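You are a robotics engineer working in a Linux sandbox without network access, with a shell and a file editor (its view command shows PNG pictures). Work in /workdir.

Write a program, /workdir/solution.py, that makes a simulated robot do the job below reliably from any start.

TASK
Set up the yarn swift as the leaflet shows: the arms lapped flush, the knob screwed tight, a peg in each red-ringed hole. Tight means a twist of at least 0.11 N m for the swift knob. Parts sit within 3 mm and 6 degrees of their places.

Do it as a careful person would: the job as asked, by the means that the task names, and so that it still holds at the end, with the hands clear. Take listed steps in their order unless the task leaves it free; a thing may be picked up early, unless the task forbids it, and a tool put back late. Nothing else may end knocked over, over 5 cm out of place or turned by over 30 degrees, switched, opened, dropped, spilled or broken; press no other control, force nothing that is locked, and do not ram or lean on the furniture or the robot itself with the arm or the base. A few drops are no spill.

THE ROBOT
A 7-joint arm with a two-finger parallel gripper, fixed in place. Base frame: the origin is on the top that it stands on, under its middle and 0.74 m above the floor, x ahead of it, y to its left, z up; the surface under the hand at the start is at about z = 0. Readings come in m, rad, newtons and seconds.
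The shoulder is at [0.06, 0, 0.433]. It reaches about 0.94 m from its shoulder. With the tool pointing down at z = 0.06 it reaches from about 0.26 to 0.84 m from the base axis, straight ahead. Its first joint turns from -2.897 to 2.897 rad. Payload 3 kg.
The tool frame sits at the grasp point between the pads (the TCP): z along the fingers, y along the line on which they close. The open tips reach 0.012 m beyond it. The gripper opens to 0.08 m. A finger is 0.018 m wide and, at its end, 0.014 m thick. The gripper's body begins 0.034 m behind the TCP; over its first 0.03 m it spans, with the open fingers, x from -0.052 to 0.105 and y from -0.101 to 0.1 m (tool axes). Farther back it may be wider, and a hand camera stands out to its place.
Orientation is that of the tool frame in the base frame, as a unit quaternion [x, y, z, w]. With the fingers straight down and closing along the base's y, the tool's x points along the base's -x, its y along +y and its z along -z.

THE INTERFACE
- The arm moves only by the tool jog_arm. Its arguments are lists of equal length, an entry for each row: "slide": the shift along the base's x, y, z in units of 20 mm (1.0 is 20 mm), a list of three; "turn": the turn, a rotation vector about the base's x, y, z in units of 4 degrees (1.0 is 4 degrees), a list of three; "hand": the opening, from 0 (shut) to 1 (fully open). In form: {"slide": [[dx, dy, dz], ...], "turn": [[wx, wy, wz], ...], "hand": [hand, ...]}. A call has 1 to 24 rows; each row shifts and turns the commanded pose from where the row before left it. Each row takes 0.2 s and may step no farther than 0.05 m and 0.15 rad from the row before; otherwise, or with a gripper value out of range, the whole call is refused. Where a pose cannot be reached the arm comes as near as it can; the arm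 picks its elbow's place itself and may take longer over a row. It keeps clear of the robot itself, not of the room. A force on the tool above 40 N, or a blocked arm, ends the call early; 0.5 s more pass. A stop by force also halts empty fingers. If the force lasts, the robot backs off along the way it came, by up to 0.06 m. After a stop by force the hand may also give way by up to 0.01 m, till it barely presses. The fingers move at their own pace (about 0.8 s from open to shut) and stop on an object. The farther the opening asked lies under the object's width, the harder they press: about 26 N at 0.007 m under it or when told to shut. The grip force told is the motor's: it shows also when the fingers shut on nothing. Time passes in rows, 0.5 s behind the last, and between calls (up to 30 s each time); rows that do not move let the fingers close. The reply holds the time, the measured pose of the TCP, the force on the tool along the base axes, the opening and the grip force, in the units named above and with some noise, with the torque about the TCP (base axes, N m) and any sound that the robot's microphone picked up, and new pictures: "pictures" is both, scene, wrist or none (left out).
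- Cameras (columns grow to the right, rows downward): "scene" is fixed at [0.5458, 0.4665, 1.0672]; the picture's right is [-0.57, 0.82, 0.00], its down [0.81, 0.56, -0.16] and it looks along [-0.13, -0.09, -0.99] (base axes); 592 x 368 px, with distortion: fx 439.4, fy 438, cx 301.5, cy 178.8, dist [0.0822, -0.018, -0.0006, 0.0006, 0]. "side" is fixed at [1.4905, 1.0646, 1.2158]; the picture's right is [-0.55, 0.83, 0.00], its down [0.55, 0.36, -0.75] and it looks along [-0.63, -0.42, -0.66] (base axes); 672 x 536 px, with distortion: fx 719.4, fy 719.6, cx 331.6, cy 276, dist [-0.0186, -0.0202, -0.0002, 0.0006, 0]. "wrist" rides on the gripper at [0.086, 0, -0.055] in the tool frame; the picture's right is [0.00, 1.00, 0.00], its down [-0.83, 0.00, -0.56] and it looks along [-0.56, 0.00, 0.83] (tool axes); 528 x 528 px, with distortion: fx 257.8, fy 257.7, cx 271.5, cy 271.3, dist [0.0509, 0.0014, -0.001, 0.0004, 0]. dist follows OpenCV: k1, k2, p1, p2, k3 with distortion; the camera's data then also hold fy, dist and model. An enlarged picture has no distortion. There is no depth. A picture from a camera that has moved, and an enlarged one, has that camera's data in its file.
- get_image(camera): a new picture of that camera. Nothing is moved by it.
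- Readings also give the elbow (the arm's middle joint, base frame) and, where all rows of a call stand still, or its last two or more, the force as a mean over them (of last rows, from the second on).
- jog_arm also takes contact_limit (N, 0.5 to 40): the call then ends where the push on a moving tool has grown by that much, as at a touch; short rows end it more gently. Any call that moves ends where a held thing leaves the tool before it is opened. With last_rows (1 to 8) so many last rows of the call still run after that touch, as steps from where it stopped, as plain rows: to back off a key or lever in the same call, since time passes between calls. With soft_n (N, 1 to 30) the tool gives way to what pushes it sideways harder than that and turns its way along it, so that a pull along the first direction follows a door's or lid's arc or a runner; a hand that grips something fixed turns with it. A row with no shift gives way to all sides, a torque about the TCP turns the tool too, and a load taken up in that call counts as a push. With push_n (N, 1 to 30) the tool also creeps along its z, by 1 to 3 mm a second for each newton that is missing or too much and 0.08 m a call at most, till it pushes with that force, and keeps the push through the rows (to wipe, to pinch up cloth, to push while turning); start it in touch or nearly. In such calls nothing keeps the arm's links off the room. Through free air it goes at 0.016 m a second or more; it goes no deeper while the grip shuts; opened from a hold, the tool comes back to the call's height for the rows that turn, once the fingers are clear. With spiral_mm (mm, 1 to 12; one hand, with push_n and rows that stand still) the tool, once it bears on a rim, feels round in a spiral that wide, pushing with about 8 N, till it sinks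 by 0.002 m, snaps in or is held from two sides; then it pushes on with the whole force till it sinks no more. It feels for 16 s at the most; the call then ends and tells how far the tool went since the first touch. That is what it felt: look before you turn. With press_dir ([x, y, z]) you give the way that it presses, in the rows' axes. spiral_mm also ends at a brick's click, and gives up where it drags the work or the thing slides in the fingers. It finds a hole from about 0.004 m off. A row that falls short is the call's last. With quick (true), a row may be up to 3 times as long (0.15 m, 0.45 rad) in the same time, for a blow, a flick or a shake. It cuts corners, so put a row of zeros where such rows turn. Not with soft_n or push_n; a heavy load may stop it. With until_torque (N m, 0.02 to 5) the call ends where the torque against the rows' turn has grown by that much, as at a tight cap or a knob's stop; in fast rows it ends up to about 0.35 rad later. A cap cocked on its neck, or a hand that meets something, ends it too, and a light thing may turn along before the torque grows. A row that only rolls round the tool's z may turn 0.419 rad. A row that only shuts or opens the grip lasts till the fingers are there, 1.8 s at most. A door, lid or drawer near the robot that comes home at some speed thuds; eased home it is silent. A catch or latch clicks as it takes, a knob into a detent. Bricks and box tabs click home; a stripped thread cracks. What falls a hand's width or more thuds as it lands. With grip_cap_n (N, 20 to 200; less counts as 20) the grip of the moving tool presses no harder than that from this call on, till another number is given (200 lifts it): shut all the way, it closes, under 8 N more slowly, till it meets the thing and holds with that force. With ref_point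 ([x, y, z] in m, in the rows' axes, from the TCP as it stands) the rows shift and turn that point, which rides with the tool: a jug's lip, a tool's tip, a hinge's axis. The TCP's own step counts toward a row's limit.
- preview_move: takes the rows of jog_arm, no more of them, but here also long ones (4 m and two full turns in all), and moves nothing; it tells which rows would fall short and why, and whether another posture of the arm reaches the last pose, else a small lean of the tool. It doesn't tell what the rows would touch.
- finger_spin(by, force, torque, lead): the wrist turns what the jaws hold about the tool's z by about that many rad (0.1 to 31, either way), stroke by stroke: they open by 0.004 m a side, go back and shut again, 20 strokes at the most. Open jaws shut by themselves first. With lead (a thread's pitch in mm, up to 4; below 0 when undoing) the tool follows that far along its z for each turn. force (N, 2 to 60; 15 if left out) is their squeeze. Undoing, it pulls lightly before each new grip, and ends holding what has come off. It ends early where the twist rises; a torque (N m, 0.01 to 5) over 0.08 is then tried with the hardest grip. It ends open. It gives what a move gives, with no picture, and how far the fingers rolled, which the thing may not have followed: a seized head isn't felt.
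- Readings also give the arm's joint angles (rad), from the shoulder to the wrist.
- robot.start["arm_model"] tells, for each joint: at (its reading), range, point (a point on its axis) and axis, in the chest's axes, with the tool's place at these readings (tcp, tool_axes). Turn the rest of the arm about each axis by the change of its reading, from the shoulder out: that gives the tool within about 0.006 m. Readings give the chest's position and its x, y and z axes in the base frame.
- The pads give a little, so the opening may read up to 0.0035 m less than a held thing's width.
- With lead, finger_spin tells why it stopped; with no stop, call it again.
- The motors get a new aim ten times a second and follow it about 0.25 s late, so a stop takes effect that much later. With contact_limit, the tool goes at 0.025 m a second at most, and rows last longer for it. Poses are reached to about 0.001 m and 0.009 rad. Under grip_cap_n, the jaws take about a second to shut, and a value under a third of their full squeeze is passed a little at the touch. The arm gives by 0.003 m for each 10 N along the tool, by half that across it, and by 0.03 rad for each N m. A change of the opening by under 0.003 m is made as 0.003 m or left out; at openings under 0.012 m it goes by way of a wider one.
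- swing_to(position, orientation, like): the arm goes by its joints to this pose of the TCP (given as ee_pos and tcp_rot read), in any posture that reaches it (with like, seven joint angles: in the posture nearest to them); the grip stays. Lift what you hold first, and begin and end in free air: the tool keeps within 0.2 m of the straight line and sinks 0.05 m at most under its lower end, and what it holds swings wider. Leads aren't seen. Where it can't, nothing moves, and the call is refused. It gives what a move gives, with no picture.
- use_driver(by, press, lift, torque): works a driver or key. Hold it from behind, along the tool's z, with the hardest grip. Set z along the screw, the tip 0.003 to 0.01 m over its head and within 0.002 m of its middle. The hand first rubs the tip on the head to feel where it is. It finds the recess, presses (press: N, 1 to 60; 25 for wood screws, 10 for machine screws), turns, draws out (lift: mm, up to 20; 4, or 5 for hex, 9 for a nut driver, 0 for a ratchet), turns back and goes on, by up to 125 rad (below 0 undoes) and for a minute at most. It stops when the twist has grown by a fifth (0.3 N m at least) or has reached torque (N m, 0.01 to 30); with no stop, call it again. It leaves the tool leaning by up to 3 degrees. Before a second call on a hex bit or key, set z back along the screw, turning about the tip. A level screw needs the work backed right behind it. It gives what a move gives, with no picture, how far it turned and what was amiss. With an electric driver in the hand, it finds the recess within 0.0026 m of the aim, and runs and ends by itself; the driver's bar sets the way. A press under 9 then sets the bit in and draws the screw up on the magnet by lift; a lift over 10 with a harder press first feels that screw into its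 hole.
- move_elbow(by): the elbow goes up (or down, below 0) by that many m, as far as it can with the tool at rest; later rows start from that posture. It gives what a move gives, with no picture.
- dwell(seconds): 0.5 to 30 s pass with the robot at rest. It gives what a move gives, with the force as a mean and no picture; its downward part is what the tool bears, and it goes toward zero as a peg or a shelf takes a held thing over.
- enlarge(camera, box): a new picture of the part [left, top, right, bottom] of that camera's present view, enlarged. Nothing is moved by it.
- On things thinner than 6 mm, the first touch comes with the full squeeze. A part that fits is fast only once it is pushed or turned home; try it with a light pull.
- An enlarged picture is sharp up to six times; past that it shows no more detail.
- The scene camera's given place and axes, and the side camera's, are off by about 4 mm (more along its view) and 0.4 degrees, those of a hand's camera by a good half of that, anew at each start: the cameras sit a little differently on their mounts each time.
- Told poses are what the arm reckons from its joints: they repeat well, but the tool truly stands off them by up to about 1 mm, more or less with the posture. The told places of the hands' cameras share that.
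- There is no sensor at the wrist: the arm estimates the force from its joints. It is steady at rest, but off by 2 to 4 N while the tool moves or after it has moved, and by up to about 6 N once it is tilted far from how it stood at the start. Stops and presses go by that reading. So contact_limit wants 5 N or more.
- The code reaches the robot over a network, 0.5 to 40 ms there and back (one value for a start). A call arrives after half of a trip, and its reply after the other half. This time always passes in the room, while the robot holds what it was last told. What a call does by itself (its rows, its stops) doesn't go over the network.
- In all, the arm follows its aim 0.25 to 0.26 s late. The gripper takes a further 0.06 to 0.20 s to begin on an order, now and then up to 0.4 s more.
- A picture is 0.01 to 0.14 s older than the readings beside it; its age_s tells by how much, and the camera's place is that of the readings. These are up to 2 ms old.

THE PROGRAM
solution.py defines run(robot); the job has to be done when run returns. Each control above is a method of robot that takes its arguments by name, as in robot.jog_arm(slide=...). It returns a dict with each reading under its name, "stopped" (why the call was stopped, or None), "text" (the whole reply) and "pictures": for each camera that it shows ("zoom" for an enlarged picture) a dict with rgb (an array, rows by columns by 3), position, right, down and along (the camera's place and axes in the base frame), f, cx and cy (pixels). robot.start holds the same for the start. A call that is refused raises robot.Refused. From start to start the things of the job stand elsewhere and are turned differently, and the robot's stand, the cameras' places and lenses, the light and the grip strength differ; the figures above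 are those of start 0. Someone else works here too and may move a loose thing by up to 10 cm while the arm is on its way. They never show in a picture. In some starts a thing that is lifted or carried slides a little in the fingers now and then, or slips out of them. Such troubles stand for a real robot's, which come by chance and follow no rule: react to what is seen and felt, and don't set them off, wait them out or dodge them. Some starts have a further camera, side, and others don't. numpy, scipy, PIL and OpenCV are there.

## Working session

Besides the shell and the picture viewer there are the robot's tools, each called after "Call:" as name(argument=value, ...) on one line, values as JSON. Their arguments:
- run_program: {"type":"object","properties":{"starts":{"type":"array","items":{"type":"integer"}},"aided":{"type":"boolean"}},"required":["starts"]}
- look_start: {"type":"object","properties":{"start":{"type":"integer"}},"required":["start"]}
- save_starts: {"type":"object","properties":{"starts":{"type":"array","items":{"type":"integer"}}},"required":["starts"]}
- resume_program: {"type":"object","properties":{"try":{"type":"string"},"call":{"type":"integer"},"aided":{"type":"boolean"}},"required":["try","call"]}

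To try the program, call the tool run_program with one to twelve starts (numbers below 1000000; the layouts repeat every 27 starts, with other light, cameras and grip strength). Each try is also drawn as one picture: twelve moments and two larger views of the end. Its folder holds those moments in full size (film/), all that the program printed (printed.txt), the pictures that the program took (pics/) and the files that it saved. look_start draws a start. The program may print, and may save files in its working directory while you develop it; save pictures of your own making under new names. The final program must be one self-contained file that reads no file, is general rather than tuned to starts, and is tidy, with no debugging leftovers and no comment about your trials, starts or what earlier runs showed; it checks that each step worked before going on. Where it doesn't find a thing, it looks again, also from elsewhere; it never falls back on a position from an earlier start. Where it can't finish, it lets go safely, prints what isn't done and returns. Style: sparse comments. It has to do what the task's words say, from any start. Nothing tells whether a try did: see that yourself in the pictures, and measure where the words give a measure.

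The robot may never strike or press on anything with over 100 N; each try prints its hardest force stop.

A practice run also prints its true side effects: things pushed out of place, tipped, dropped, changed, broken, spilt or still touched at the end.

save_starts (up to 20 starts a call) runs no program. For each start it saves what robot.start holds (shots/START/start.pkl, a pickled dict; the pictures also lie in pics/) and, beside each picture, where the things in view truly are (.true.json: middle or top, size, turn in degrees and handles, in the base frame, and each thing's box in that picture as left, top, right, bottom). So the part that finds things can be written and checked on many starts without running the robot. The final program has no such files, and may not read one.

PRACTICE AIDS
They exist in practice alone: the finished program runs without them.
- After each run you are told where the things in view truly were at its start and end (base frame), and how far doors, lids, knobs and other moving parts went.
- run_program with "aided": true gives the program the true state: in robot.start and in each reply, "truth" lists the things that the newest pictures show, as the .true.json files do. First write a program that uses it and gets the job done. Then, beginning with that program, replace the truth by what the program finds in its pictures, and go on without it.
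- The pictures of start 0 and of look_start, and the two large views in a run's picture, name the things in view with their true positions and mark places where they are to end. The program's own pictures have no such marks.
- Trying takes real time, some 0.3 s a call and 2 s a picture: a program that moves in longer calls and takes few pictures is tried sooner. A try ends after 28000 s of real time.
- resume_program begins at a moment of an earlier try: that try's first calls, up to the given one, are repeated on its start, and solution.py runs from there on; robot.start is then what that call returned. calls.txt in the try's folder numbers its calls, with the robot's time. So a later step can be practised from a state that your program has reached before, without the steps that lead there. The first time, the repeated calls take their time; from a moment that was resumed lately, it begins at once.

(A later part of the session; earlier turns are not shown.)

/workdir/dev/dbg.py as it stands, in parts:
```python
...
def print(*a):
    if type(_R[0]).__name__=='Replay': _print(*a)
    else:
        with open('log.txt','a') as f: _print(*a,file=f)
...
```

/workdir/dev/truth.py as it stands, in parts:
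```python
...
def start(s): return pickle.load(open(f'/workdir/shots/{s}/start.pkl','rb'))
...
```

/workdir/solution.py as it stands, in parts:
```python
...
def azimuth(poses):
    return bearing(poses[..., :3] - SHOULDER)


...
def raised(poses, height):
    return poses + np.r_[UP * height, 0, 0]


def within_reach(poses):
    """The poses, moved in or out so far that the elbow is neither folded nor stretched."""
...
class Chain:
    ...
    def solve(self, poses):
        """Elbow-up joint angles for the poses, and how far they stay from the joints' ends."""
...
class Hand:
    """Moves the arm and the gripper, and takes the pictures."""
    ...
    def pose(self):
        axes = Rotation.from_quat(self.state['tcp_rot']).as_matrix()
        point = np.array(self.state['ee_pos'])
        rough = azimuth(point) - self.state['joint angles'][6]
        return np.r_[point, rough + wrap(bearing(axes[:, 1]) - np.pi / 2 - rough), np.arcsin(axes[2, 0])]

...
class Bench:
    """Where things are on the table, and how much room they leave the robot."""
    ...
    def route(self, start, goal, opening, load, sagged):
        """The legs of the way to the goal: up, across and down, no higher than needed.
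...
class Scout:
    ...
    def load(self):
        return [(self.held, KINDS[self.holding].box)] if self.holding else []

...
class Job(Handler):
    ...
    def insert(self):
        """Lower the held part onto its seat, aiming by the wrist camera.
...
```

View /workdir/runs/092_start320/film.png

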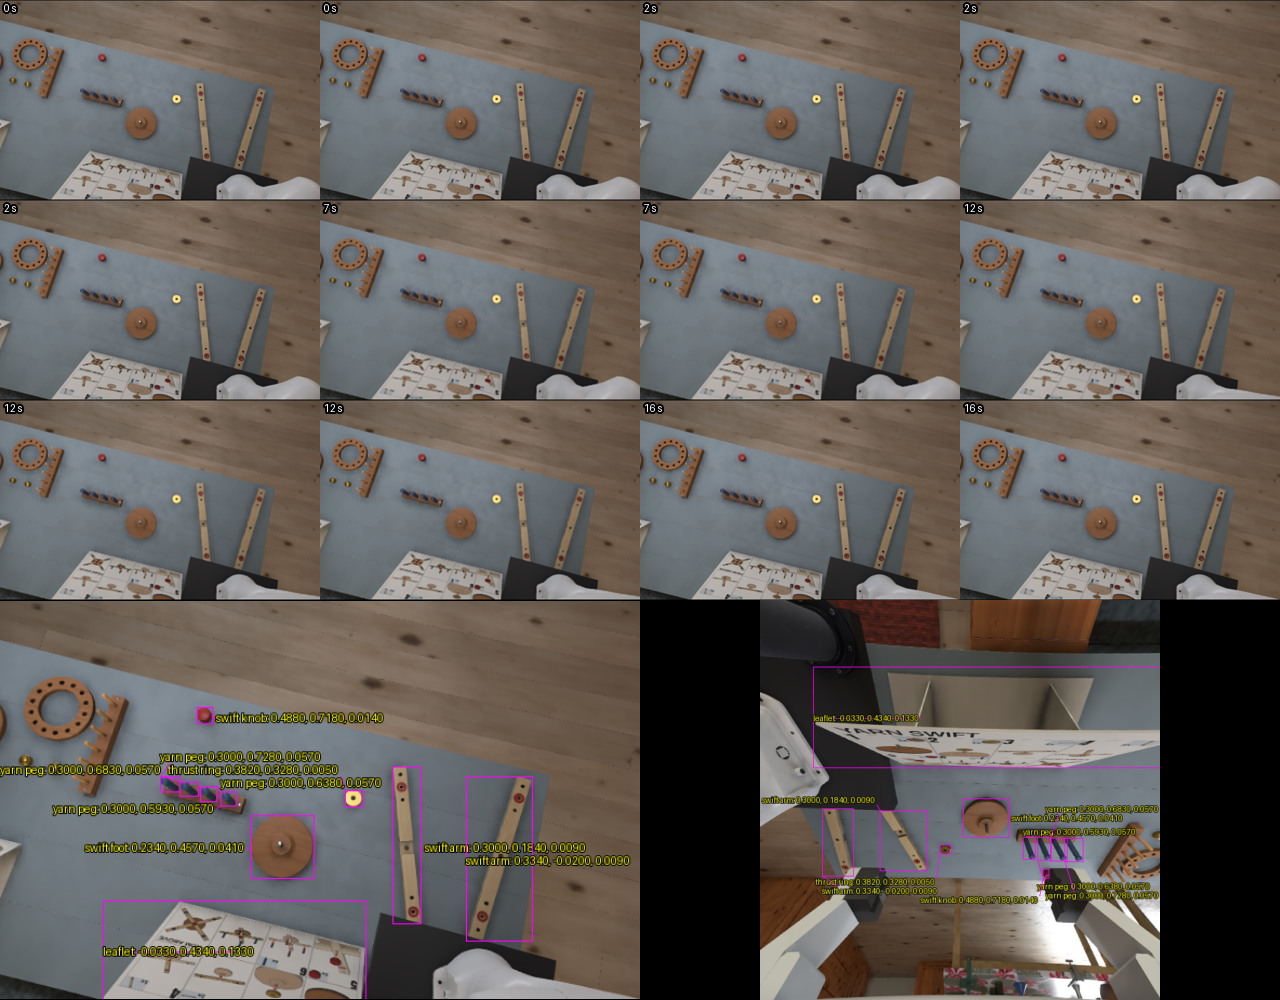

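```bash
cd /workdir; ls dev/src; grep -n "out of reach" solution.py; grep -n "^def \|^class \|^    def " solution.py
```

```text
a_head.py
b_parts.py
c_view.py
d_body.py
e_hand.py
f_bench.py
g_scout.py
h_job.py
689:            raise Mishap('a pose is out of reach')
17:class Trouble(Exception):
21:class Mishap(Trouble):
27:def turn(vector):
31:def heading(angle):
35:def bearing(vector):
39:def wrap(angle, period=2 * np.pi):
43:def length(vector):
47:def ramp(x, zero, one):
51:class Frame:
54:    def __init__(self, p=(0, 0, 0), R=np.eye(3)):
57:    def __call__(self, points):
60:    def __matmul__(self, other):
63:    def inverse(self):
67:def upright(p, yaw=0.0):
71:def lathe(*profile, at=0.0):
76:def block(xs, ys, zs, pitch=np.inf):
83:class Shape:
86:    def __init__(self, solids, marks=(), under=()):
90:class Pattern:
93:    def __init__(self, terms, period=0.0, turns=1):
97:def circle(radius, z, at=0.0, every=4):
101:def grid(xs, ys, zs):
105:def arm_marks(notch_up, hub_only):
115:def arm_shape(notch_up, hub_only=False):
124:def board(xs, heights):
179:class Kind:
185:    def __init__(self, shape, patterns, bulk, width=0.0, middle=0.0, pitches=(0,), offset=0.0):
191:    def lay(self, point, axes):
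196:    def rests(self, place):
226:def chroma(rgb):
231:def table_tone(rgb):
243:def sample(image, pixels):
248:class View:
251:    def __init__(self, picture, camera, tone):
265:    def project(self, points, shift=Frame()):
269:    def depth(self, points):
272:    def zoom(self, points):
276:    def hull(self, points):
283:    def cover(self, points):
290:    def hide(self, points, rim=4):
293:    def colour(self, name):
316:    def outline(self, shape, frame):
343:    def edges(self, points, normals, colour, reach, shift=Frame()):
368:    def match(self, shape, frame, within=0.0004):
379:def fit(views, shape, guess, slack, reach, axes=np.eye(3), camera_slack=np.zeros(6)):
388:    def placed(state):
393:    def misses(state):
420:def best_fit(fits):
424:def ground_plan(view, image, middle, count, cell, z=0.0):
431:def search(view, pattern, middle, half, cell=0.004):
463:def spin(axes, angles):
467:def tool_axes(poses):
472:def tool_frame(pose):
476:def azimuth(poses):
480:def poses_of(points, yaws, tilts):
488:def raised(poses, height):
492:def within_reach(poses):
505:def shaft(poses):
512:def glide(start, goal, bulge=None):
527:def finger_boxes(opening):
548:class Chain:
551:    def __init__(self, start):
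558:    def forward(self, q):
568:    def solve(self, poses):
583:    def limbs(self, q):
595:def camera_of(picture):
600:class Hand:
603:    def __init__(self, robot):
612:    def opening(self):
616:    def pose(self):
622:    def note(self, reply, touch=False):
632:    def jog(self, poses, **options):
641:    def swing_to(self, tool, joints):
650:    def swing(self, leg):
658:    def unflip(self):
666:    def follow(self, *legs, step=0.03, **options):
683:    def move(self, goal, step=0.03, within=0.002):
691:    def feel(self, way, force):
695:    def rise(self):
698:    def grip(self, opening):
703:    def rest(self):
708:    def wrist_view(self, picture):
717:    def look(self):
721:    def zoom(self, point, radius):
732:    def hide_robot(self, view, joints):
741:    def overview(self):
755:def crowding(gap):
759:def outside(points, box):
763:def fan(point, yaws, tilts):
767:def grasps(kind, frame, tilts=TILTS):
778:def presses(kind, frame, opening):
789:def upright_tilt(held):
794:def gripped(kind, pose, frame):
801:def placings(kind, held, seat):
807:def end_way(frame, along, heights, tilts):
815:def hoist(frame):
820:def lay_over(frame):
828:class Bench:
831:    def __init__(self, chain):
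835:    def supposing(self, places):
840:    def without(self, name):
845:    def obstacles(self, skip=()):
850:    def gap(self, points):
853:    def clearances(self, name, frames, skip=()):
860:    def cost(self, poses, opening, touch=(), load=()):
888:    def approach_costs(self, poses, opening, touch=(), load=()):
899:    def grasp_costs(self, name, tilts=TILTS):
912:    def press_costs(self, name, opening=0.0):
915:    def turning_costs(self, way, frames):
931:    def placing_costs(self, name, held, seat):
938:    def route(self, start, goal, opening, load, sagged):
972:class Scout:
975:    def __init__(self, robot):
984:    def load(self):
987:    def travel(self, goal):
1002:    def hide_others(self, view, skip, level=0.0):
1013:    def sightings(self, view, name, patterns, least, middle=MIDDLE, half=0.9):
1022:    def slot(self, peg):
1025:    def put(self, name, frame):
1030:    def clear_overview(self):
1050:    def survey(self):
1060:    def note_leaflets(self, view):
1075:    def note_clutter(self, view):
1090:    def hover(self, point, height, swing=0.0):
1101:    def lookouts(self, last):
1116:    def find(self, name):
1133:    def trace_peg(self, point):
1155:    def close_up(self, name, frame):
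1159:    def identify(self, name, guesses):
1181:    def inspect(self, name):
1186:    def calibrate(self):
1207:    def measure_rack(self):
1219:    def find_missing(self, *names):
1224:    def take_bearings(self):
1243:    def locate(self, name):
1256:    def hidden(self, name):
1261:    def locate_arm(self, name):
1285:    def locate_rack(self, point, radius):
1296:    def measure_held(self):
1318:    def measure_foot(self):
1325:    def move_swift(self, point):
1329:    def measure_cross(self, name, focus=None, turns=(0,)):
1344:    def find_swift(self):
1359:    def spin_cross(self, effort):
1404:class Handler(Scout):
1407:    def __init__(self, robot):
1411:    def on_spindle(self, height, yaw=0.0):
1414:    def crossed(self, angle):
1418:    def seat(self, name, at):
1424:    def seated(self, name, frame):
1427:    def find(self, name):
1435:    def plan(self, bench, name):
1449:    def pick(self, name):
1462:    def grasp(self, name, choice):
1491:    def take(self, name, pose):
1499:    def shut_on(self, name):
1510:    def release(self, frame):
1519:    def wipe_off(self, peg, along):
1528:    def plan_drag(self, name):
1557:    def drag(self, name):
1571:    def spots(self):
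1576:    def free_places(self, bench, name, axes):
1588:    def best_place(self, name, costs, poses, sequel):
1600:    def put_down(self):
1626:    def plan_overturn(self, name):
1645:    def overturn(self, name):
1668:class Job(Handler):
1671:    def plan_cross(self):
1691:    def make_room(self):
1719:    def prepare_cross(self):
1730:    def measure_seat(self, name):
1736:    def insert(self):
1775:    def bring(self, name):
1786:    def leave(self):
1800:    def mount(self, *names):
1813:    def screw_on(self):
1842:    def persist(self, step, *names):
1860:    def work(self):
1871:    def stand_down(self):
1886:def run(robot):
```

```bash
cd /workdir; sed -n 440,755p solution.py
```

```text
            total = np.zeros((size, size), np.float32)
            for x, y, z in upright((0, 0, 0), yaw)(points):
                key = colour, round(z, 4)
                if key not in layers:
                    layers[key] = ground_plan(view, 2 * view.colour(colour) - 1, middle, count + rim, cell, z)
                i, j = rim + round(x / cell), rim + round(y / cell)
                total += layers[key][i:i + size, j:j + size]
            terms.append(total * (weight / len(points)) + 1 - abs(weight))
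        score = 0.7 * np.min(terms, axis=0) + 0.3 * np.mean(terms, axis=0)
        best_yaw[score > best] = yaw
        best = np.maximum(best, score)
    ranking = best + 0.1 * cv2.blur(best, (3, 3))
    places = []
    for _ in range(4):
        i, j = np.unravel_index(np.argmax(ranking), ranking.shape)
        places.append((best[i, j], upright(middle * FLAT + np.array([i - count, j - count, 0]) * cell, best_yaw[i, j])))
        cv2.circle(ranking, (int(j), int(i)), int(max(0.04 / cell, rim / 4)), -9.0, -1)
    return places


# ---------------------------------------------------------------- the robot's body
# A pose is [x, y, z, yaw, tilt]: the hand camera looks along yaw; a positive tilt raises it.

def spin(axes, angles):
    return turn(axes * np.asarray(angles)[..., None])


def tool_axes(poses):
    poses = np.asarray(poses)
    return spin(UP, poses[..., 3]) @ np.diag([-1.0, 1.0, -1.0]) @ spin(np.array([0.0, 1.0, 0.0]), poses[..., 4])


def tool_frame(pose):
    return Frame(pose[:3], tool_axes(pose))


def azimuth(poses):
    return bearing(poses[..., :3] - SHOULDER)


def poses_of(points, yaws, tilts):
    """Poses with each yaw counted the way that the wrist can turn."""
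    poses = np.zeros(np.shape(yaws) + (5,))
    poses[..., :3], poses[..., 4] = points, tilts
    poses[..., 3] = azimuth(poses) + np.pi / 4 + wrap(yaws - azimuth(poses) - np.pi / 4)
    return poses


def raised(poses, height):
    return poses + np.r_[UP * height, 0, 0]


def within_reach(poses):
    """The poses, moved in or out so far that the elbow is neither folded nor stretched."""
    poses = np.array(poses)
    along, outward = tool_axes(poses)[..., 2], spin(UP, azimuth(poses))[..., 0]
    flange = poses[..., :3] - 0.207 * along - SHOULDER
    aside = flange - along * (flange * along).sum(-1, keepdims=True)
    wrist = flange - 0.088 * aside / length(aside)[..., None]
    radius = length(wrist * FLAT)
    least, most = (np.sqrt(np.maximum(span ** 2 - wrist[..., 2] ** 2, 0.14 ** 2)) for span in (0.245, 0.712))
    poses[..., :3] += outward * (np.clip(radius, least, most) - radius)[..., None]
    return poses


def shaft(poses):
    """The way up from each pose: straight till the fingers are clear, then as the arm's reach allows."""
    straight = np.clip(poses[..., 2:3], 0.03, 0.045)
    way = {height: raised(poses, height) for height in np.arange(7) * 0.015}
    return np.array([pose + ramp(height, straight, 0.09) * (within_reach(pose) - pose) for height, pose in way.items()])


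def glide(start, goal, bulge=None):
    """Poses along a straight way or, with a bulge, along an arc round the base."""
    swing = azimuth(goal) - azimuth(start)
    count = 2 + int(max(length(goal[:3] - start[:3]) / 0.02, abs(goal[3] - start[3]) / 0.12, abs(swing) / 0.05))
    share = np.linspace(0, 1, count)
    poses = np.linspace(start, goal, count)
    if bulge is not None:
        radii = np.linspace(*(length((pose[:3] - SHOULDER) * FLAT) for pose in (start, goal)), count)
        radii += bulge * np.sin(np.pi * share)
        poses[:, :2] = (SHOULDER + radii[:, None] * spin(UP, azimuth(start) + share * swing)[..., 0])[:, :2]
    poses[:, 3] += azimuth(poses) - azimuth(start) - share * swing
    poses[1:-1] = within_reach(poses)[1:-1]
    return poses


def finger_boxes(opening):
    """Corner pairs of the fingers' boxes, in the tool's axes."""
    gap = opening / 2
    return [np.sort(np.array(box) * [1, side, 1], axis=0) for side in (1, -1)
            for box in (((-0.009, gap, -0.008), (0.009, gap + 0.014, 0.012)),
                        ((-0.011, gap + 0.005, -0.02), (0.011, gap + 0.021, -0.008)),
                        ((-0.011, gap + 0.008, -0.034), (0.011, gap + 0.027, -0.02)))]


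HAND_BOXES = [np.array(box) for box in (((-0.024, -0.102, -0.06), (0.024, 0.102, -0.034)),
                                        ((-0.032, -0.104, -0.126), (0.032, 0.104, -0.06)),
                                        ((-0.053, -0.017, -0.09), (0.0, 0.017, -0.048)),
                                        ((0.0, -0.015, -0.1), (0.114, 0.015, -0.051)),
                                        ((-0.045, -0.09, -0.165), (0.045, 0.09, -0.1)))]
PALM = block((-0.02, 0.016), (-0.1, 0.1), (-0.045, -0.034))
STAND = np.vstack([block((-0.19, 0.15), (-0.13, 0.21), (0.07, 0.1), 0.03),
                   block((-0.16, -0.1), (0.13, 0.19), (0.1, 0.7), 0.06)])
BASE = lathe((0.09, 0.13), (0.085, 0.16), (0.075, 0.19), (0.065, 0.22), at=SHOULDER[0])[::3]
BALL = Rotation.random(80, 0).apply(UP)


class Chain:
    """The arm's kinematics, for many postures at once."""

    def __init__(self, start):
        model, chest = start['arm_model'], Frame(start['chest position'], np.transpose(start['chest axes']))
        self.at, self.range = np.array(model['at']), np.array(model['range'])
        self.points, self.axes = chest(model['point']), np.array(model['axis']) @ chest.R.T
        self.axes /= length(self.axes)[:, None]
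        self.tool = chest @ Frame(model['tcp'], np.transpose(model['tool_axes']))

    def forward(self, q):
        R, p = np.tile(np.eye(3), (len(q), 1, 1)), np.zeros((len(q), 3))
        points, axes = [], []
        for k in range(7):
            points.append(R @ self.points[k] + p)
            axes.append(R @ self.axes[k])
            R = R @ spin(self.axes[k], q[:, k] - self.at[k])
            p = points[-1] - R @ self.points[k]
        return np.stack(points, 1), np.stack(axes, 1), R @ self.tool.p + p, R @ self.tool.R

    def solve(self, poses):
        """Elbow-up joint angles for the poses, and how far they stay from the joints' ends."""
        around = azimuth(poses)
        q = np.tile([0.0, 0.5, 0.0, 1.9, 0.0, 0.7, 0.0], (len(poses), 1))
        q[:, 0], q[:, 6] = around, around - poses[:, 3]
        wanted, ease = tool_axes(poses), np.array([1, 1, 0.15, 1, 1, 1, 1])
        for _ in range(9):
            points, axes, p, R = self.forward(q)
            error = np.hstack([poses[:, :3] - p, 0.3 * Rotation.from_matrix(wanted @ R.transpose(0, 2, 1)).as_rotvec()])
            slope = np.concatenate([np.cross(axes, p[:, None] - points), 0.3 * axes], 2) * ease[:, None]
            step = ease * np.linalg.solve(slope @ slope.transpose(0, 2, 1) + 1e-4 * np.eye(7), slope @ error[..., None])[..., 0]
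            q += step / np.maximum(1, abs(step).max(1, keepdims=True) / 0.6)
        spare = np.minimum(q - self.range[:, 0], self.range[:, 1] - q).min(1)
        return q, np.where(length(error) < 0.001, np.minimum(spare, q[:, 3] - 0.55), -1)

    def limbs(self, q):
        """The links as (from, to, radius), from the wrist to the base."""
        points, axes, p, R = self.forward(q)
        shoulder, elbow, wrist = points[:, 1], points[:, 3], points[:, 4]
        forearm = wrist - 0.384 * axes[:, 4]
        bulge = wrist + 0.075 * axes[:, 5]
        return [(p - 0.17 * R[..., 2], p - 0.25 * R[..., 2], 0.055), (p - 0.207 * R[..., 2], wrist, 0.06),
                (bulge, (forearm + wrist) / 2, 0.06), (forearm, wrist, 0.06),
                (elbow - 0.05 * axes[:, 3], elbow + 0.05 * axes[:, 3], 0.075),
                (shoulder, points[:, 2], 0.08), (shoulder - 0.3 * UP, shoulder, 0.125)]


def camera_of(picture):
    axes = np.transpose([picture['right'], picture['down'], picture['along']])
    return Frame(picture['position'], Rotation.from_matrix(axes).as_matrix())


class Hand:
    """Moves the arm and the gripper, and takes the pictures."""

    def __init__(self, robot):
        self.robot, self.state, self.chain = robot, robot.start, Chain(robot.start)
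        self.asked, self.width, self.resting = min(self.opening, 0.08), 0.0, True
        self.lens = robot.start['pictures']['wrist']
        self.tool = Frame(robot.start['ee_pos'], self.chain.tool.R)
        self.mount = self.tool.inverse() @ camera_of(self.lens)
        self.wrist_shift, self.scene_shift, self.tones = Frame(), np.zeros(3), []

    @property
    def opening(self):
        return self.state['opening']

    @property
    def pose(self):
        axes = Rotation.from_quat(self.state['tcp_rot']).as_matrix()
        point = np.array(self.state['ee_pos'])
        rough = azimuth(point) - self.state['joint angles'][6]
        return np.r_[point, rough + wrap(bearing(axes[:, 1]) - np.pi / 2 - rough), np.arcsin(axes[2, 0])]

    def note(self, reply, touch=False):
        """Take in the readings after a move. Returns whether a touch ended it."""
        self.state, self.resting = reply, False
        if self.width and self.opening < self.width - 0.004:
            self.width = 0.0
            raise Mishap('a part slipped out of the fingers')
        if reply['stopped'] and not touch:
            raise Mishap(f'the arm was stopped: {reply["stopped"]}')
        return bool(reply['stopped'])

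    def jog(self, poses, **options):
        """One row to each pose. Returns whether a touch ended the call."""
        points = np.vstack([self.state['ee_pos'], poses[:, :3]])
        axes = Rotation.concatenate([Rotation.from_quat(self.state['tcp_rot']), Rotation.from_matrix(tool_axes(poses))])
        reply = self.robot.jog_arm(slide=(np.diff(points, axis=0) / 0.02).tolist(),
                                   turn=((axes[1:] * axes[:-1].inv()).as_rotvec(degrees=True) / 4).tolist(),
                                   hand=[self.asked / 0.08] * len(poses), **options)
        return self.note(reply, 'contact_limit' in options)

    def swing_to(self, tool, joints):
        """Go by the joints. Returns whether the robot found a way."""
        try:
            self.note(self.robot.swing_to(position=tool.p.tolist(), like=joints.tolist(),
                                          orientation=Rotation.from_matrix(tool.R).as_quat().tolist()))
        except self.robot.Refused:
            return False
        return True

    def swing(self, leg):
        """Cross free air by the joints, in short stretches; this keeps the elbow up."""
        stops = leg[np.linspace(0, len(leg) - 1, 2 + len(leg) // 7).round().astype(int)[1:]]
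        for pose, joints in zip(stops, self.chain.solve(stops)[0]):
            if not self.swing_to(tool_frame(pose), joints):
                self.unflip()
                self.follow([pose])

    def unflip(self):
        """Near the base the wrist can fold over the wrong way; lead it back in short swings, rising."""
        joints = self.state['joint angles']
        if abs(joints[4]) > 1.3 and joints[5] < -0.1:
            way = np.linspace(joints, self.chain.solve(within_reach(raised(self.pose, 0.3))[None])[0][0], 12)[1:]
            for joints, point, axes in zip(way, *self.chain.forward(way)[2:]):
                self.swing_to(Frame(point, axes), joints)

    def follow(self, *legs, step=0.03, **options):
        """Go along the legs, each a list of poses. Returns whether a touch ended the move."""
        rows = [self.pose]
        for leg in legs:
            leg = np.vstack([rows[-1], leg])
            moves = np.diff(leg, axis=0)
            clock = np.r_[0, np.cumsum(np.maximum(length(moves[:, :3]) / step, length(moves[:, 3:]) / 0.12))]
            ticks = np.linspace(0, clock[-1], int(clock[-1]) + 2)[1:]
            rows += [*np.column_stack([np.interp(ticks, clock, column) for column in leg.T]), leg[-1]]
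        rows = np.array(rows[1:] + rows[-1:])
        for first in range(0, len(rows), 24):
            if first and length(self.pose[:3] - rows[first - 1, :3]) > 0.015:
                raise Mishap('the arm could not follow its way')
            if self.jog(rows[first:first + 24], **options):
                return True
        return False

    def move(self, goal, step=0.03, within=0.002):
        for _ in range(3):
            self.follow([goal], step=step)
            if length((self.pose - goal) * [1, 1, 1, 0.1, 0.1]) < within:
                return
        if length(self.pose[:3] - goal[:3]) > 0.003:
            raise Mishap('a pose is out of reach')

    def feel(self, way, force):
        """Creep along the way. Returns whether something stopped the hand before its end."""
        return self.follow(way, step=0.004, contact_limit=force)

    def rise(self):
        self.follow(shaft(self.pose)[1:], step=0.015)

    def grip(self, opening):
        self.asked, self.width = opening, 0.0
        for _ in range(2):
            self.jog(np.tile(self.pose, (3, 1)))

    def rest(self):
        if not self.resting:
            self.note(self.robot.dwell(seconds=0.5))
            self.resting = True

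    def wrist_view(self, picture):
        self.tool = Frame(self.state['ee_pos'], camera_of(picture).R @ self.mount.R.T)
        if len(self.tones) < 6:
            self.tones.append(table_tone(picture['rgb']))
        view = View(picture, self.tool @ self.mount @ self.wrist_shift, np.median(self.tones, axis=0))
        for body in [PALM] + [block(*box.T) for box in finger_boxes(self.opening)]:
            view.hide(self.tool(body))
        return view

    def look(self):
        self.rest()
        return self.wrist_view(self.robot.get_image(camera='wrist')['pictures']['wrist'])

    def zoom(self, point, radius):
        """An enlarged wrist picture of what lies within the radius of a point."""
        self.rest()
        local = (tool_frame(self.pose) @ self.mount @ self.wrist_shift).inverse()(point)
        size, depth = len(self.lens['rgb']), max(local[2], 0.02)
        half = int(np.clip(self.lens['f'] * radius / depth, 44, size / 2 - 1))
        middle = local[:2] / depth * self.lens['f'] + [self.lens['cx'], self.lens['cy']]
        x, y = np.clip(middle, half, size - half - 1).astype(int).tolist()
        reply = self.robot.enlarge(camera='wrist', box=[x - half, y - half, x + half, y + half])
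        return self.wrist_view(reply['pictures']['zoom'])

    def hide_robot(self, view, joints):
        joints = np.array([joints])
        for start, end, radius in self.chain.limbs(joints):
            view.hide(np.vstack([start + BALL * (radius + 0.015), end + BALL * (radius + 0.015)]))
        tool = Frame(*(part[0] for part in self.chain.forward(joints)[2:]))
        for box in HAND_BOXES + finger_boxes(0.08):
            view.hide(tool(block(*box.T)))
        view.hide(STAND[STAND[:, 2] <= 0.1])

    def overview(self):
        picture = self.robot.get_image(camera='scene')['pictures']['scene']
        view = View(picture, Frame(self.scene_shift) @ camera_of(picture), table_tone(picture['rgb']))
        self.hide_robot(view, self.state['joint angles'])
        return view


# ---------------------------------------------------------------- planning

BLOCKED = 1000.0
TILTS = (0.0, 0.1, -0.1, 0.2, -0.2, 0.3, -0.3, 0.4, -0.4, 0.5, -0.5, 0.6, 0.7, 0.85)
AROUND = np.arange(36) * np.pi / 18


def crowding(gap):
```

```bash
cd /workdir; sed -n 935,1115p solution.py; sed -n 1838,1893p solution.py; cat runs/092_start320/pics/000_wrist.json; ls runs/092_start320
```

```text
            return np.full(len(poses), BLOCKED)
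        return self.approach_costs(poses, kind.opening, [name, 'foot', 'ring', *ARMS], [(held, kind.box)])

    def route(self, start, goal, opening, load, sagged):
        """The legs of the way to the goal: up, across and down, no higher than needed.

        High above the table, it may begin by leaving a spot that is too close to something.
        """
        swing, best = abs(azimuth(goal) - azimuth(start)), (np.inf, None)
        bulges = [None] * bool(swing < 1.5) + [0.0, 0.1, -0.1] * bool(swing > 0.3)
        for height in (0.0, 0.11, 0.14, 0.17, 0.21, 0.26, 0.32, 0.4):
            climbs = np.maximum(height - np.array([start[2], goal[2]]), 0)
            first, second = (within_reach(raised(pose, climb)) for pose, climb in zip((start, goal), climbs))
            up, down = glide(start, first), glide(second, goal)
            for extra, bulge in enumerate(bulges):
                total = (100 if load else 30) * climbs.min() + 2 * (height < max(start[2], goal[2]) - 0.03) + extra
                if total < best[0]:
                    across = glide(first, second, bulge)
                    costs = self.cost(across, opening, load=load + sagged)
                    leaving = min(np.argmax(costs < BLOCKED), 8) * (height > 0.3)
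                    if costs[leaving:].max() < BLOCKED:
                        total += costs.sum() + self.cost(np.vstack([up, down]), opening, load=load).sum()
                        best = min(best, (total, (up, across, down)), key=lambda route: route[0])
        if best[1] is None:
            raise Trouble('there is no free way for the arm')
        return best[1]


# ---------------------------------------------------------------- finding things

MIDDLE, HIGH = np.array([0.4, 0.0, 0.0]), 0.42
PARKS = poses_of(SHOULDER * FLAT + UP * HIGH + 0.4 * spin(UP, np.linspace(-1.5, 1.5, 7))[..., 0],
                 np.linspace(-1.5, 1.5, 7), 0.0)
ON_TABLE = np.array([0.02, 0.02, 0, 0, 0, 0.2])
LEAFLETS, LOOSE = ('leaflet', 'second leaflet'), (*ARMS, 'ring', 'knob')


class Scout:
    """Moves about the table and keeps track of the parts."""

    def __init__(self, robot):
        self.hand = Hand(robot)
        self.bench = Bench(self.hand.chain)
        self.at = self.bench.at
        self.holding, self.held, self.built = None, None, ['foot']
        self.racked, self.false_racks = list(PEGS), []
        self.room, self.home, self.arms_told_apart = None, None, False

    @property
    def load(self):
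        return [(self.held, KINDS[self.holding].box)] if self.holding else []

    def travel(self, goal):
        """Go to a pose in free air, leaving room for the held part to slide or sag on the way."""
        sag = Frame((0, 0, 0.01), turn([0, -0.2 * (self.holding in ARMS), 0]))
        sagged = [(sag @ held, box) for held, box in self.load]
        self.hand.unflip()
        up, across, down = self.bench.route(self.hand.pose, goal, max(self.hand.opening, self.hand.asked), self.load, sagged)
        if len(across) > 4:
            self.hand.follow(up)
            self.hand.swing(across)
            self.hand.follow(down)
        else:
            self.hand.follow(up, across, down)
        if length((self.hand.pose - goal)[:4]) > 0.004:
            self.hand.move(goal)

    def hide_others(self, view, skip, level=0.0):
        """Hide what may stand in front of something that lies at this level."""
        bodies = [frame(KINDS[name].bulk) for name, frame in self.at.items() if name not in skip]
        if self.holding:
            bodies.append((self.hand.tool @ self.held)(KINDS[self.holding].bulk))
        for body in bodies:
            if body[:, 2].max() > level + 0.003:
                view.hide(body if body[:, 2].min() > level - 0.003 else body[body[:, 2] > level + 0.003],
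                          int(np.clip(0.002 * view.zoom(body), 2, 30)))
        return view

    def sightings(self, view, name, patterns, least, middle=MIDDLE, half=0.9):
        """The places in a view that look like a part, the likeliest first."""
        self.hide_others(view, [name] + self.racked * (name == 'rack') + ['foot', 'rack'] * (name in ('ring', 'knob', *PEGS)))
        for leaflet in LEAFLETS & self.bench.fixtures.keys():
            view.hide(self.bench.fixtures[leaflet][0])
        for body in self.false_racks * (name == 'rack'):
            view.hide(body)
        return [frame for pattern in patterns for score, frame in search(view, pattern, middle, half) if score > least]

    def slot(self, peg):
        return self.at['rack'] @ Frame((RACK_SLOTS[PEGS.index(peg)], 0, RACK_SEAT))

    def put(self, name, frame):
        self.at[name] = frame
        if name == 'rack':
            self.at.update({peg: self.slot(peg) for peg in self.racked})

    def clear_overview(self):
        """The scene camera's view, with what the robot hides filled in from other postures."""
        view = self.hand.overview()
        joints, masks = self.hand.chain.solve(PARKS)[0], []
        for posture in joints:
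            blank = copy(view)
            blank.seen = view.whole
            self.hand.hide_robot(blank, posture)
            masks.append(blank.seen)
        for _ in range(2):
            gains = np.array([np.mean(mask * (1 - view.seen)) for mask in masks])
            if gains.max() < 0.004:
                break
            detour = abs(azimuth(PARKS) - azimuth(self.hand.pose))
            self.travel(PARKS[np.argmax(gains - 0.001 * detour)])
            other = self.hand.overview()
            fresh = other.seen > view.seen
            view.rgb[fresh], view.seen[fresh] = other.rgb[fresh], 1
        return view

    def survey(self):
        """Note what the scene camera shows. Returns its view."""
        self.hand.follow([within_reach(raised(self.hand.pose, max(HIGH - self.hand.pose[2], 0)))])
        view = self.clear_overview()
        self.note_leaflets(view)
        for name in ('foot', 'rack', *LOOSE):
            for frame in self.sightings(view, name, KINDS[name].patterns[:1], 0.45 if name in ARMS else 0.72)[:1]:
                self.put(name, frame)
        return view

    def note_leaflets(self, view):
        """Note where leaflets stand; their print tells them from a pale floor."""
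        def printed(frame):
            sheet = cv2.erode(view.cover(frame(LEAFLET.solids[0][1])) * view.seen, np.ones((9, 9)))
            return ramp((view.colour('ink') * sheet).sum() / (1 + sheet.sum()), 0.03, 0.09)

        for name, least in zip(LEAFLETS, (0.18, 0.3)):
            places = search(view, LEAFLET_PATTERN, MIDDLE, 0.95, 0.01)
            score, place = max(((score * printed(frame), frame) for score, frame in places), key=lambda sighting: sighting[0])
            if score > least:
                frame = best_fit(fit([view], LEAFLET, place @ Frame((along, 0, 0)), [0.02, 0.02, 0, 0, 0, 0.1], 0.025)
                                 for along in (0, -0.035, 0.035, -0.07, 0.07))[0]
                self.bench.fixtures[name] = frame(LEAFLET_BULK), 0.012
                view.hide(frame(LEAFLET.solids[0][1]))

    def note_clutter(self, view):
        """Anything else of wood that stands on the table counts as an obstacle."""
        count, cell = 95, 0.01
        table = cv2.erode(np.uint8(ground_plan(view, view.colour('table'), MIDDLE, count, cell) > 0.5), np.ones((3, 3)))
        _, patches, sizes, _ = cv2.connectedComponentsWithStats(cv2.morphologyEx(table, cv2.MORPH_CLOSE, np.ones((9, 9))))
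        largest = np.uint8(patches == 1 + np.argmax(sizes[1:, 4]))
        top = cv2.fillConvexPoly(0 * table, cv2.convexHull(cv2.findNonZero(largest)), 1)
        wood = ground_plan(view, view.colour('dark wood'), MIDDLE, count, cell, 0.02) > 0.5
        things = cv2.connectedComponents(np.uint8(wood))[1]
        wood &= (np.bincount(things.ravel(), top.ravel())[things] > 4) & (cv2.dilate(top, np.ones((21, 21))) > 0)
        points = MIDDLE + np.c_[(np.argwhere(wood) - count) * cell, np.zeros(wood.sum())]
        points = points[self.bench.gap(points) > 0.03]
        if len(points):
            self.bench.fixtures['clutter'] = np.vstack([points[::2] + UP * z for z in (0.02, 0.06, 0.095)]), 0.008

    def hover(self, point, height, swing=0.0):
        """Go above a point (beside it, with an arm in the hand), turning by about `swing` either way."""
        for level in np.arange(height, HIGH + 0.08, 0.07):
            poses = poses_of(point * FLAT + UP * level, AROUND[::3], 0.0)
            poses[:, :3] += 0.13 * (self.holding in ARMS) * tool_axes(poses)[..., 1]
            poses = within_reach(poses)
            costs = self.bench.cost(poses, 0.08, load=self.load)
            costs += (0.3 + swing) * abs(abs(poses[:, 3] - self.hand.pose[3]) - swing)
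            if costs.min() < BLOCKED:
                return self.travel(poses[np.argmin(costs)])

    def lookouts(self, last):
        """Views from more and more places, each with the square that is worth searching in it."""
        if last:
            self.hover(last.p, 0.3)
            yield self.hand.look(), last.p, 0.25
        yield self.clear_overview(), MIDDLE, 0.9
        if last:
            self.spin_cross(lambda bench, angle: BLOCKED * max(0.5 - abs(angle), 0))
            self.hover(last.p, 0.3, 2.0)
            yield self.hand.look(), last.p, 0.25
        for radius, angle in [(0.45, a) for a in np.linspace(-1.5, 1.5, 6)] + [(0.7, a) for a in np.linspace(1.4, -1.4, 7)]:
            point = SHOULDER * FLAT + radius * heading(angle)
            self.hover(point, HIGH)
            yield self.hand.look(), point, 0.4

        self.at['knob'] = self.on_spindle(KNOB_SEAT)
        self.built.append('knob')
        return True

    def persist(self, step, *names):
        """Repeat a step until it has worked; after a mishap, first see where things are now."""
        self.bench.failed.clear()
        for _ in range(10):
            try:
                if step(*names):
                    return
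            except Mishap as mishap:
                print(f'Trying again: {mishap}')
                self.hand.rise()
                if self.holding and not self.hand.width:
                    name, self.holding = self.holding, None
                    self.hand.grip(KINDS[name].opening)
                    self.at[name] = upright((tool_frame(self.hand.pose) @ self.held)(KINDS[name].centre) * FLAT)
                    self.find(name)
                self.find_swift()
        raise Trouble('a step failed again and again')

    def work(self):
        self.take_bearings()
        self.persist(self.make_room)
        self.persist(self.mount, 'ring')
        self.persist(self.prepare_cross)
        for arm in ARMS:
            self.persist(self.mount, arm)
        self.persist(self.screw_on)
        for self.hole in HOLES:
            self.persist(self.mount, *(peg for peg in PEGS if peg not in self.built))

    def stand_down(self):
        """Let go of anything still held, and take the hand away."""
        with suppress(Trouble, self.hand.robot.Refused):
            if self.holding and self.hand.width:
                self.put_down()
        with suppress(Trouble, self.hand.robot.Refused):
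            if self.holding and self.hand.width:
                self.hand.feel([raised(self.hand.pose, -self.hand.pose[2])], 6)
        with suppress(Trouble, self.hand.robot.Refused):
            self.holding = None
            self.hand.grip(max(self.hand.asked, min(self.hand.opening + 0.019, 0.08)))
            self.hand.rise()
            self.hover(self.hand.pose[:3], 0.35)


def run(robot):
    job = Job(robot)
    try:
        job.work()
    except (Trouble, robot.Refused) as trouble:
        missing = [name for name in (*SEATS, *PEGS) if name not in job.built]
        print(f'Not done: {trouble}. Not fitted: {", ".join(missing)}.')
    job.stand_down()
{"position": [-0.168, 0.3248, 0.3685], "right": [0.0008, 1.0, -0.0], "down": [0.8268, -0.0007, 0.5624], "along": [0.5624, -0.0005, -0.8268], "f": 257.8, "cx": 271.5, "cy": 271.3, "fy": 257.7, "dist": [0.0509, 0.0014, -0.001, 0.0004, 0], "model": "radial", "age_s": 0.084}calls.txt
film
film.png
pics
printed.txt
solution.py
```

Call:
save_starts(starts=[320])

```text
shots/320: start.pkl, pics/000_scene.true.json, pics/000_wrist.true.json, pics/000_side.true.json
```

```bash
cd /workdir; cat > /tmp/t320.py <<'E'
import pickle, numpy as np, sys
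sys.path.insert(0,'/workdir')
np.set_printoptions(precision=3, suppress=True, linewidth=160)
import solution as S
st=pickle.load(open('shots/320/start.pkl','rb'))
for k in st:
    if k not in('pictures','text','arm_model'): print(k, st[k])
class R: start=st
h=S.Hand(R)
print(h.pose, S.azimuth(h.pose))
print(st['arm_model']['range'])
print(S.PARKS)
p=S.within_reach(S.raised(h.pose,max(S.HIGH-h.pose[2],0)))
print(p, h.chain.solve(p[None]))
b=S.Bench(h.chain)
for g in S.PARKS:
    try:
        up,ac,dn=b.route(p,g,0.08,[],[])
        print('goal',g,len(up),len(ac),len(dn))
        q,sp=h.chain.solve(ac)
        stops=np.linspace(0, len(ac) - 1, 2 + len(ac) // 7).round().astype(int)
        print(np.c_[ac,q,sp][stops])
    except Exception as e: print(g,e)
E
python3 /tmp/t320.py; sed -n 828,897p solution.py; ls shots | wc -l
```

```text
stopped None
t 0.0
ee_pos [-0.0827, 0.3252, 0.3132]
tcp_rot [0.0, 1.0, 0.0, 0.0]
wrist_force [0.0, 0.0, 0.0]
torque [0.0, 0.0, 0.0]
opening 0.0801
finger_force 0.0
joint angles [0.883, -0.89, 1.173, 2.749, 0.944, 1.087, 1.292]
elbow [-0.142, -0.126, 0.6571]
chest position [0.0002, 0.0001, 0.4329]
chest axes [[1.0, 0.0, 0.0], [0.0, 1.0, 0.0], [0.0, 0.0, 1.0]]
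[-0.083  0.325  0.313 -0.     0.   ] 1.9843031707842549
[[-2.86234, 2.86234], [-1.72788, 1.72788], [-2.86234, 2.86234], [0.10472, 3.03687], [-2.86234, 2.86234], [-0.57596, 3.12414], [-3.64774, 2.07694]]
[[ 0.088 -0.399  0.42  -1.5    0.   ]
 [ 0.276 -0.337  0.42  -1.     0.   ]
 [ 0.411 -0.192  0.42  -0.5    0.   ]
 [ 0.46   0.     0.42   0.     0.   ]
 [ 0.411  0.192  0.42   0.5    0.   ]
 [ 0.276  0.337  0.42   1.     0.   ]
 [ 0.088  0.399  0.42   1.5    0.   ]]
[-0.083  0.325  0.42  -0.     0.   ] (array([[ 1.985, -0.595,  0.   ,  2.671,  0.   ,  1.065,  1.985]]), array([0.092]))
goal [ 0.088 -0.399  0.42  -1.5    0.   ] 2 71 2
[[-0.083  0.325  0.42  -0.     0.     1.985 -0.595  0.     2.671  0.     1.065  1.985  0.092]
 [ 0.016  0.383  0.42  -0.129  0.     1.686 -0.488  0.     2.59   0.     1.039  1.815  0.262]
 [ 0.157  0.407  0.42  -0.279  0.     1.337 -0.379  0.     2.498  0.     1.022  1.616  0.461]
 [ 0.285  0.381  0.42  -0.407  0.     1.039 -0.302  0.     2.428  0.     1.016  1.446  0.609]
 [ 0.401  0.311  0.42  -0.536  0.     0.74  -0.245  0.     2.371  0.     1.015  1.276  0.666]
 [ 0.499  0.181  0.42  -0.686  0.     0.391 -0.204  0.     2.329  0.     1.016  1.077  0.707]
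 [ 0.537  0.044  0.42  -0.814  0.     0.093 -0.193 -0.     2.317  0.     1.017  0.907  0.72 ]
 [ 0.519 -0.12   0.42  -0.964  0.    -0.256 -0.206 -0.     2.331  0.     1.016  0.708  0.706]
 [ 0.454 -0.244  0.42  -1.093  0.    -0.555 -0.239 -0.     2.365  0.     1.015  0.538  0.672]
 [ 0.354 -0.336  0.42  -1.221  0.    -0.853 -0.289 -0.     2.415  0.     1.016  0.368  0.622]
 [ 0.213 -0.394  0.42  -1.371  0.    -1.202 -0.365 -0.     2.486  0.     1.02   0.17   0.551]
 [ 0.088 -0.399  0.42  -1.5    0.    -1.501 -0.439 -0.     2.55   0.     1.03  -0.001  0.487]]
goal [ 0.276 -0.337  0.42  -1.     0.   ] 2 61 2
[[-0.083  0.325  0.42  -0.     0.     1.985 -0.595  0.     2.671  0.     1.065  1.985  0.092]
 [ 0.034  0.395  0.42  -0.117  0.     1.636 -0.452  0.     2.561  0.     1.032  1.753  0.324]
 [ 0.159  0.416  0.42  -0.217  0.     1.338 -0.349  0.     2.471  0.     1.019  1.555  0.522]
 [ 0.311  0.382  0.42  -0.333  0.     0.99  -0.259  0.     2.385  0.     1.015  1.323  0.652]
 [ 0.44   0.284  0.42  -0.45   0.     0.641 -0.206  0.     2.331  0.     1.016  1.091  0.705]
 [ 0.511  0.161  0.42  -0.55   0.     0.343 -0.193  0.     2.317  0.     1.017  0.893  0.72 ]
 [ 0.532 -0.002  0.42  -0.667  0.    -0.006 -0.213 -0.     2.339  0.     1.016  0.661  0.698]
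 [ 0.485 -0.157  0.42  -0.783  0.    -0.354 -0.27  -0.     2.396  0.     1.015  0.43   0.641]
 [ 0.402 -0.261  0.42  -0.883  0.    -0.652 -0.34  -0.     2.463  0.     1.018  0.231  0.574]
 [ 0.276 -0.337  0.42  -1.     0.    -1.001 -0.439 -0.     2.551  0.     1.03  -0.001  0.486]]
goal [ 0.411 -0.192  0.42  -0.5    0.   ] 2 51 2
[[-0.083  0.325  0.42  -0.     0.     1.985 -0.595  0.     2.671  0.     1.065  1.985  0.092]
 [ 0.014  0.395  0.42  -0.06   0.     1.687 -0.448  0.     2.558  0.     1.031  1.747  0.33 ]
 [ 0.139  0.427  0.42  -0.12   0.     1.388 -0.328  0.     2.452  0.     1.018  1.508  0.569]
 [ 0.295  0.401  0.42  -0.19   0.     1.04  -0.233  0.     2.359  0.     1.015  1.23   0.678]
 [ 0.412  0.323  0.42  -0.25   0.     0.742 -0.196  0.     2.32   0.     1.017  0.992  0.716]
 [ 0.49   0.204  0.42  -0.31   0.     0.444 -0.201  0.     2.326  0.     1.017  0.754  0.711]
 [ 0.516  0.044  0.42  -0.38   0.     0.096 -0.256 -0.     2.382  0.     1.015  0.476  0.655]
 [ 0.483 -0.087  0.42  -0.44   0.    -0.202 -0.338 -0.     2.461  0.     1.018  0.238  0.576]
 [ 0.411 -0.192  0.42  -0.5    0.    -0.501 -0.439 -0.     2.551  0.     1.03  -0.     0.486]]
goal [0.46 0.   0.42 0.   0.  ] 2 41 2
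[[-0.083  0.325  0.42  -0.     0.     1.985 -0.595  0.     2.671  0.     1.065  1.985  0.092]
 [ 0.033  0.414  0.42  -0.     0.     1.637 -0.389  0.     2.508  0.     1.023  1.637  0.44 ]
 [ 0.164  0.443  0.42   0.     0.     1.34  -0.264  0.     2.39   0.     1.015  1.34   0.647]
 [ 0.321  0.4    0.42  -0.     0.     0.992 -0.196  0.     2.32   0.     1.017  0.992  0.716]
 [ 0.436  0.283  0.42  -0.     0.     0.645 -0.216  0.     2.342  0.     1.016  0.645  0.695]
 [ 0.478  0.151  0.42  -0.     0.     0.347 -0.297  0.     2.423  0.     1.016  0.347  0.614]
 [ 0.46   0.     0.42   0.     0.    -0.    -0.44  -0.     2.551  0.     1.03  -0.     0.486]]
goal [0.411 0.192 0.42  0.5   0.   ] 2 31 2
[[-0.083  0.325  0.42  -0.     0.     1.985 -0.595  0.     2.671  0.     1.065  1.985  0.092]
 [ 0.011  0.42   0.42   0.1    0.     1.688 -0.364  0.     2.486  0.     1.02   1.588  0.489]
 [ 0.144  0.461  0.42   0.2    0.     1.391 -0.224  0.     2.35   0.     1.016  1.191  0.687]
 [ 0.279  0.424  0.42   0.3    0.     1.094 -0.197  0.     2.322  0.     1.017  0.794  0.715]
 [ 0.374  0.322  0.42   0.4    0.     0.797 -0.28   0.     2.406  0.     1.015  0.397  0.631]
 [ 0.411  0.192  0.42   0.5    0.     0.5   -0.44   0.     2.551  0.     1.03  -0.     0.486]]
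goal [0.276 0.337 0.42  1.    0.   ] 2 21 2
[[-0.083  0.325  0.42  -0.     0.     1.985 -0.595  0.     2.671  0.     1.065  1.985  0.092]
 [-0.013  0.431  0.42   0.25   0.     1.739 -0.319  0.     2.444  0.     1.017  1.489  0.588]
 [ 0.098  0.476  0.42   0.5    0.     1.492 -0.195  0.     2.32   0.     1.017  0.992  0.717]
 [ 0.207  0.435  0.42   0.75   0.     1.246 -0.25   0.     2.377  0.     1.015  0.496  0.66 ]
 [ 0.276  0.337  0.42   1.     0.     1.    -0.44   0.     2.551  0.     1.03   0.     0.486]]
goal [0.088 0.399 0.42  1.5   0.   ] 2 14 2
[[-0.083  0.325  0.42  -0.     0.     1.985 -0.595  0.     2.671  0.     1.065  1.985  0.092]
 [-0.058  0.436  0.42   0.462  0.     1.836 -0.275  0.     2.401  0.     1.015  1.374  0.635]
 [ 0.023  0.467  0.42   1.038  0.     1.649 -0.223  0.     2.349  0.     1.016  0.611  0.688]
 [ 0.088  0.399  0.42   1.5    0.     1.5   -0.439  0.     2.551  0.     1.03   0.     0.486]]
class Bench:
    """Where things are on the table, and how much room they leave the robot."""

    def __init__(self, chain):
        self.chain, self.at, self.fixtures = chain, {}, {'stand': (STAND, 0.005), 'base': (BASE, 0.0)}
        self.failed = []

    def supposing(self, places):
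        bench = copy(self)
        bench.at = {**self.at, **places}
        return bench

    def without(self, name):
        bench = self.supposing({})
        bench.at.pop(name, None)
        return bench

    def obstacles(self, skip=()):
        """Point clouds by name, each with the margin that it needs."""
        parts = {name: (frame(KINDS[name].bulk), 0.0) for name, frame in self.at.items()}
        return {name: obstacle for name, obstacle in {**self.fixtures, **parts}.items() if name not in skip}

    def gap(self, points):
        return np.min([cKDTree(cloud).query(points)[0] - margin for cloud, margin in self.obstacles().values()], axis=0)

    def clearances(self, name, frames, skip=()):
        """How near a part would come to the other things in each of these frames."""
        obstacles = self.obstacles([name, *skip]).values()
        points = np.vstack([cloud for cloud, _ in obstacles])
        margins = np.concatenate([np.full(len(cloud), margin) for cloud, margin in obstacles])
        return np.array([(outside(frame.inverse()(points), KINDS[name].box) - margins).min() for frame in frames])

    def cost(self, poses, opening, touch=(), load=()):
        """For each pose, how near it comes to obstacles, the table and the joints' ends.

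        load lists what rides with the tool, as (frame, box); it and the fingers may touch the
        parts named in touch.
        """
        joints, spare = self.chain.solve(poses)
        total = 4 * np.exp(-np.maximum(spare, 0) / 0.06) + BLOCKED * (spare < 0.02)
        axes, limbs = tool_axes(poses), self.chain.limbs(joints)[:5]
        palm = [(Frame(), box) for box in HAND_BOXES]
        whole = palm + [(Frame(), box) for box in finger_boxes(opening)] + list(load)
        corners = np.vstack([frame(block(*box.T)) for frame, box in whole])
        total += BLOCKED * (poses[:, 2] + (axes[:, 2] @ corners.T).min(1) < -0.005)
        total += crowding(poses[:, 2] + (axes[:, 2] @ corners[:8 * len(palm)].T).min(1))
        for name, (cloud, margin) in self.obstacles().items():
            gap = np.ones(len(poses))
            near = np.flatnonzero((cKDTree(cloud).query(poses[:, :3])[0] < 0.26) & (total < BLOCKED))
            local = (cloud - poses[near, None, :3]) @ axes[near]
            for frame, box in palm if name in touch else whole:
                gap[near] = np.minimum(gap[near], outside(frame.inverse()(local), box).min(1))
            tall = cloud[cloud[:, 2] > 0.095]
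            for start, end, radius in limbs if len(tall) and name != 'base' else ():
                span, offset = (end - start)[:, None], tall - start[:, None]
                share = np.clip((offset * span).sum(2) / (span ** 2).sum(2), 0, 1)
                gap = np.minimum(gap, length(offset - share[..., None] * span).min(1) - radius)
            total += crowding(gap - margin)
        return total

    def approach_costs(self, poses, opening, touch=(), load=()):
        """The cost of coming down to each pose from above; it is higher near poses that have failed."""
        costs = self.cost(poses, opening, touch, load) + 12 * abs(poses[:, 4])
        costs += sum(15 * np.exp(-length((poses - pose) * [50, 50, 50, 1, 1]) ** 2) for pose in self.failed)
        for stage in shaft(poses)[1:]:
            free = costs < BLOCKED
            if free.any():
                above = self.cost(stage[free], opening, touch, load)
                costs[free] += np.where(above < BLOCKED, above / 3, above) + 30 * length((stage - poses)[free, :2])
        return costs
103
```

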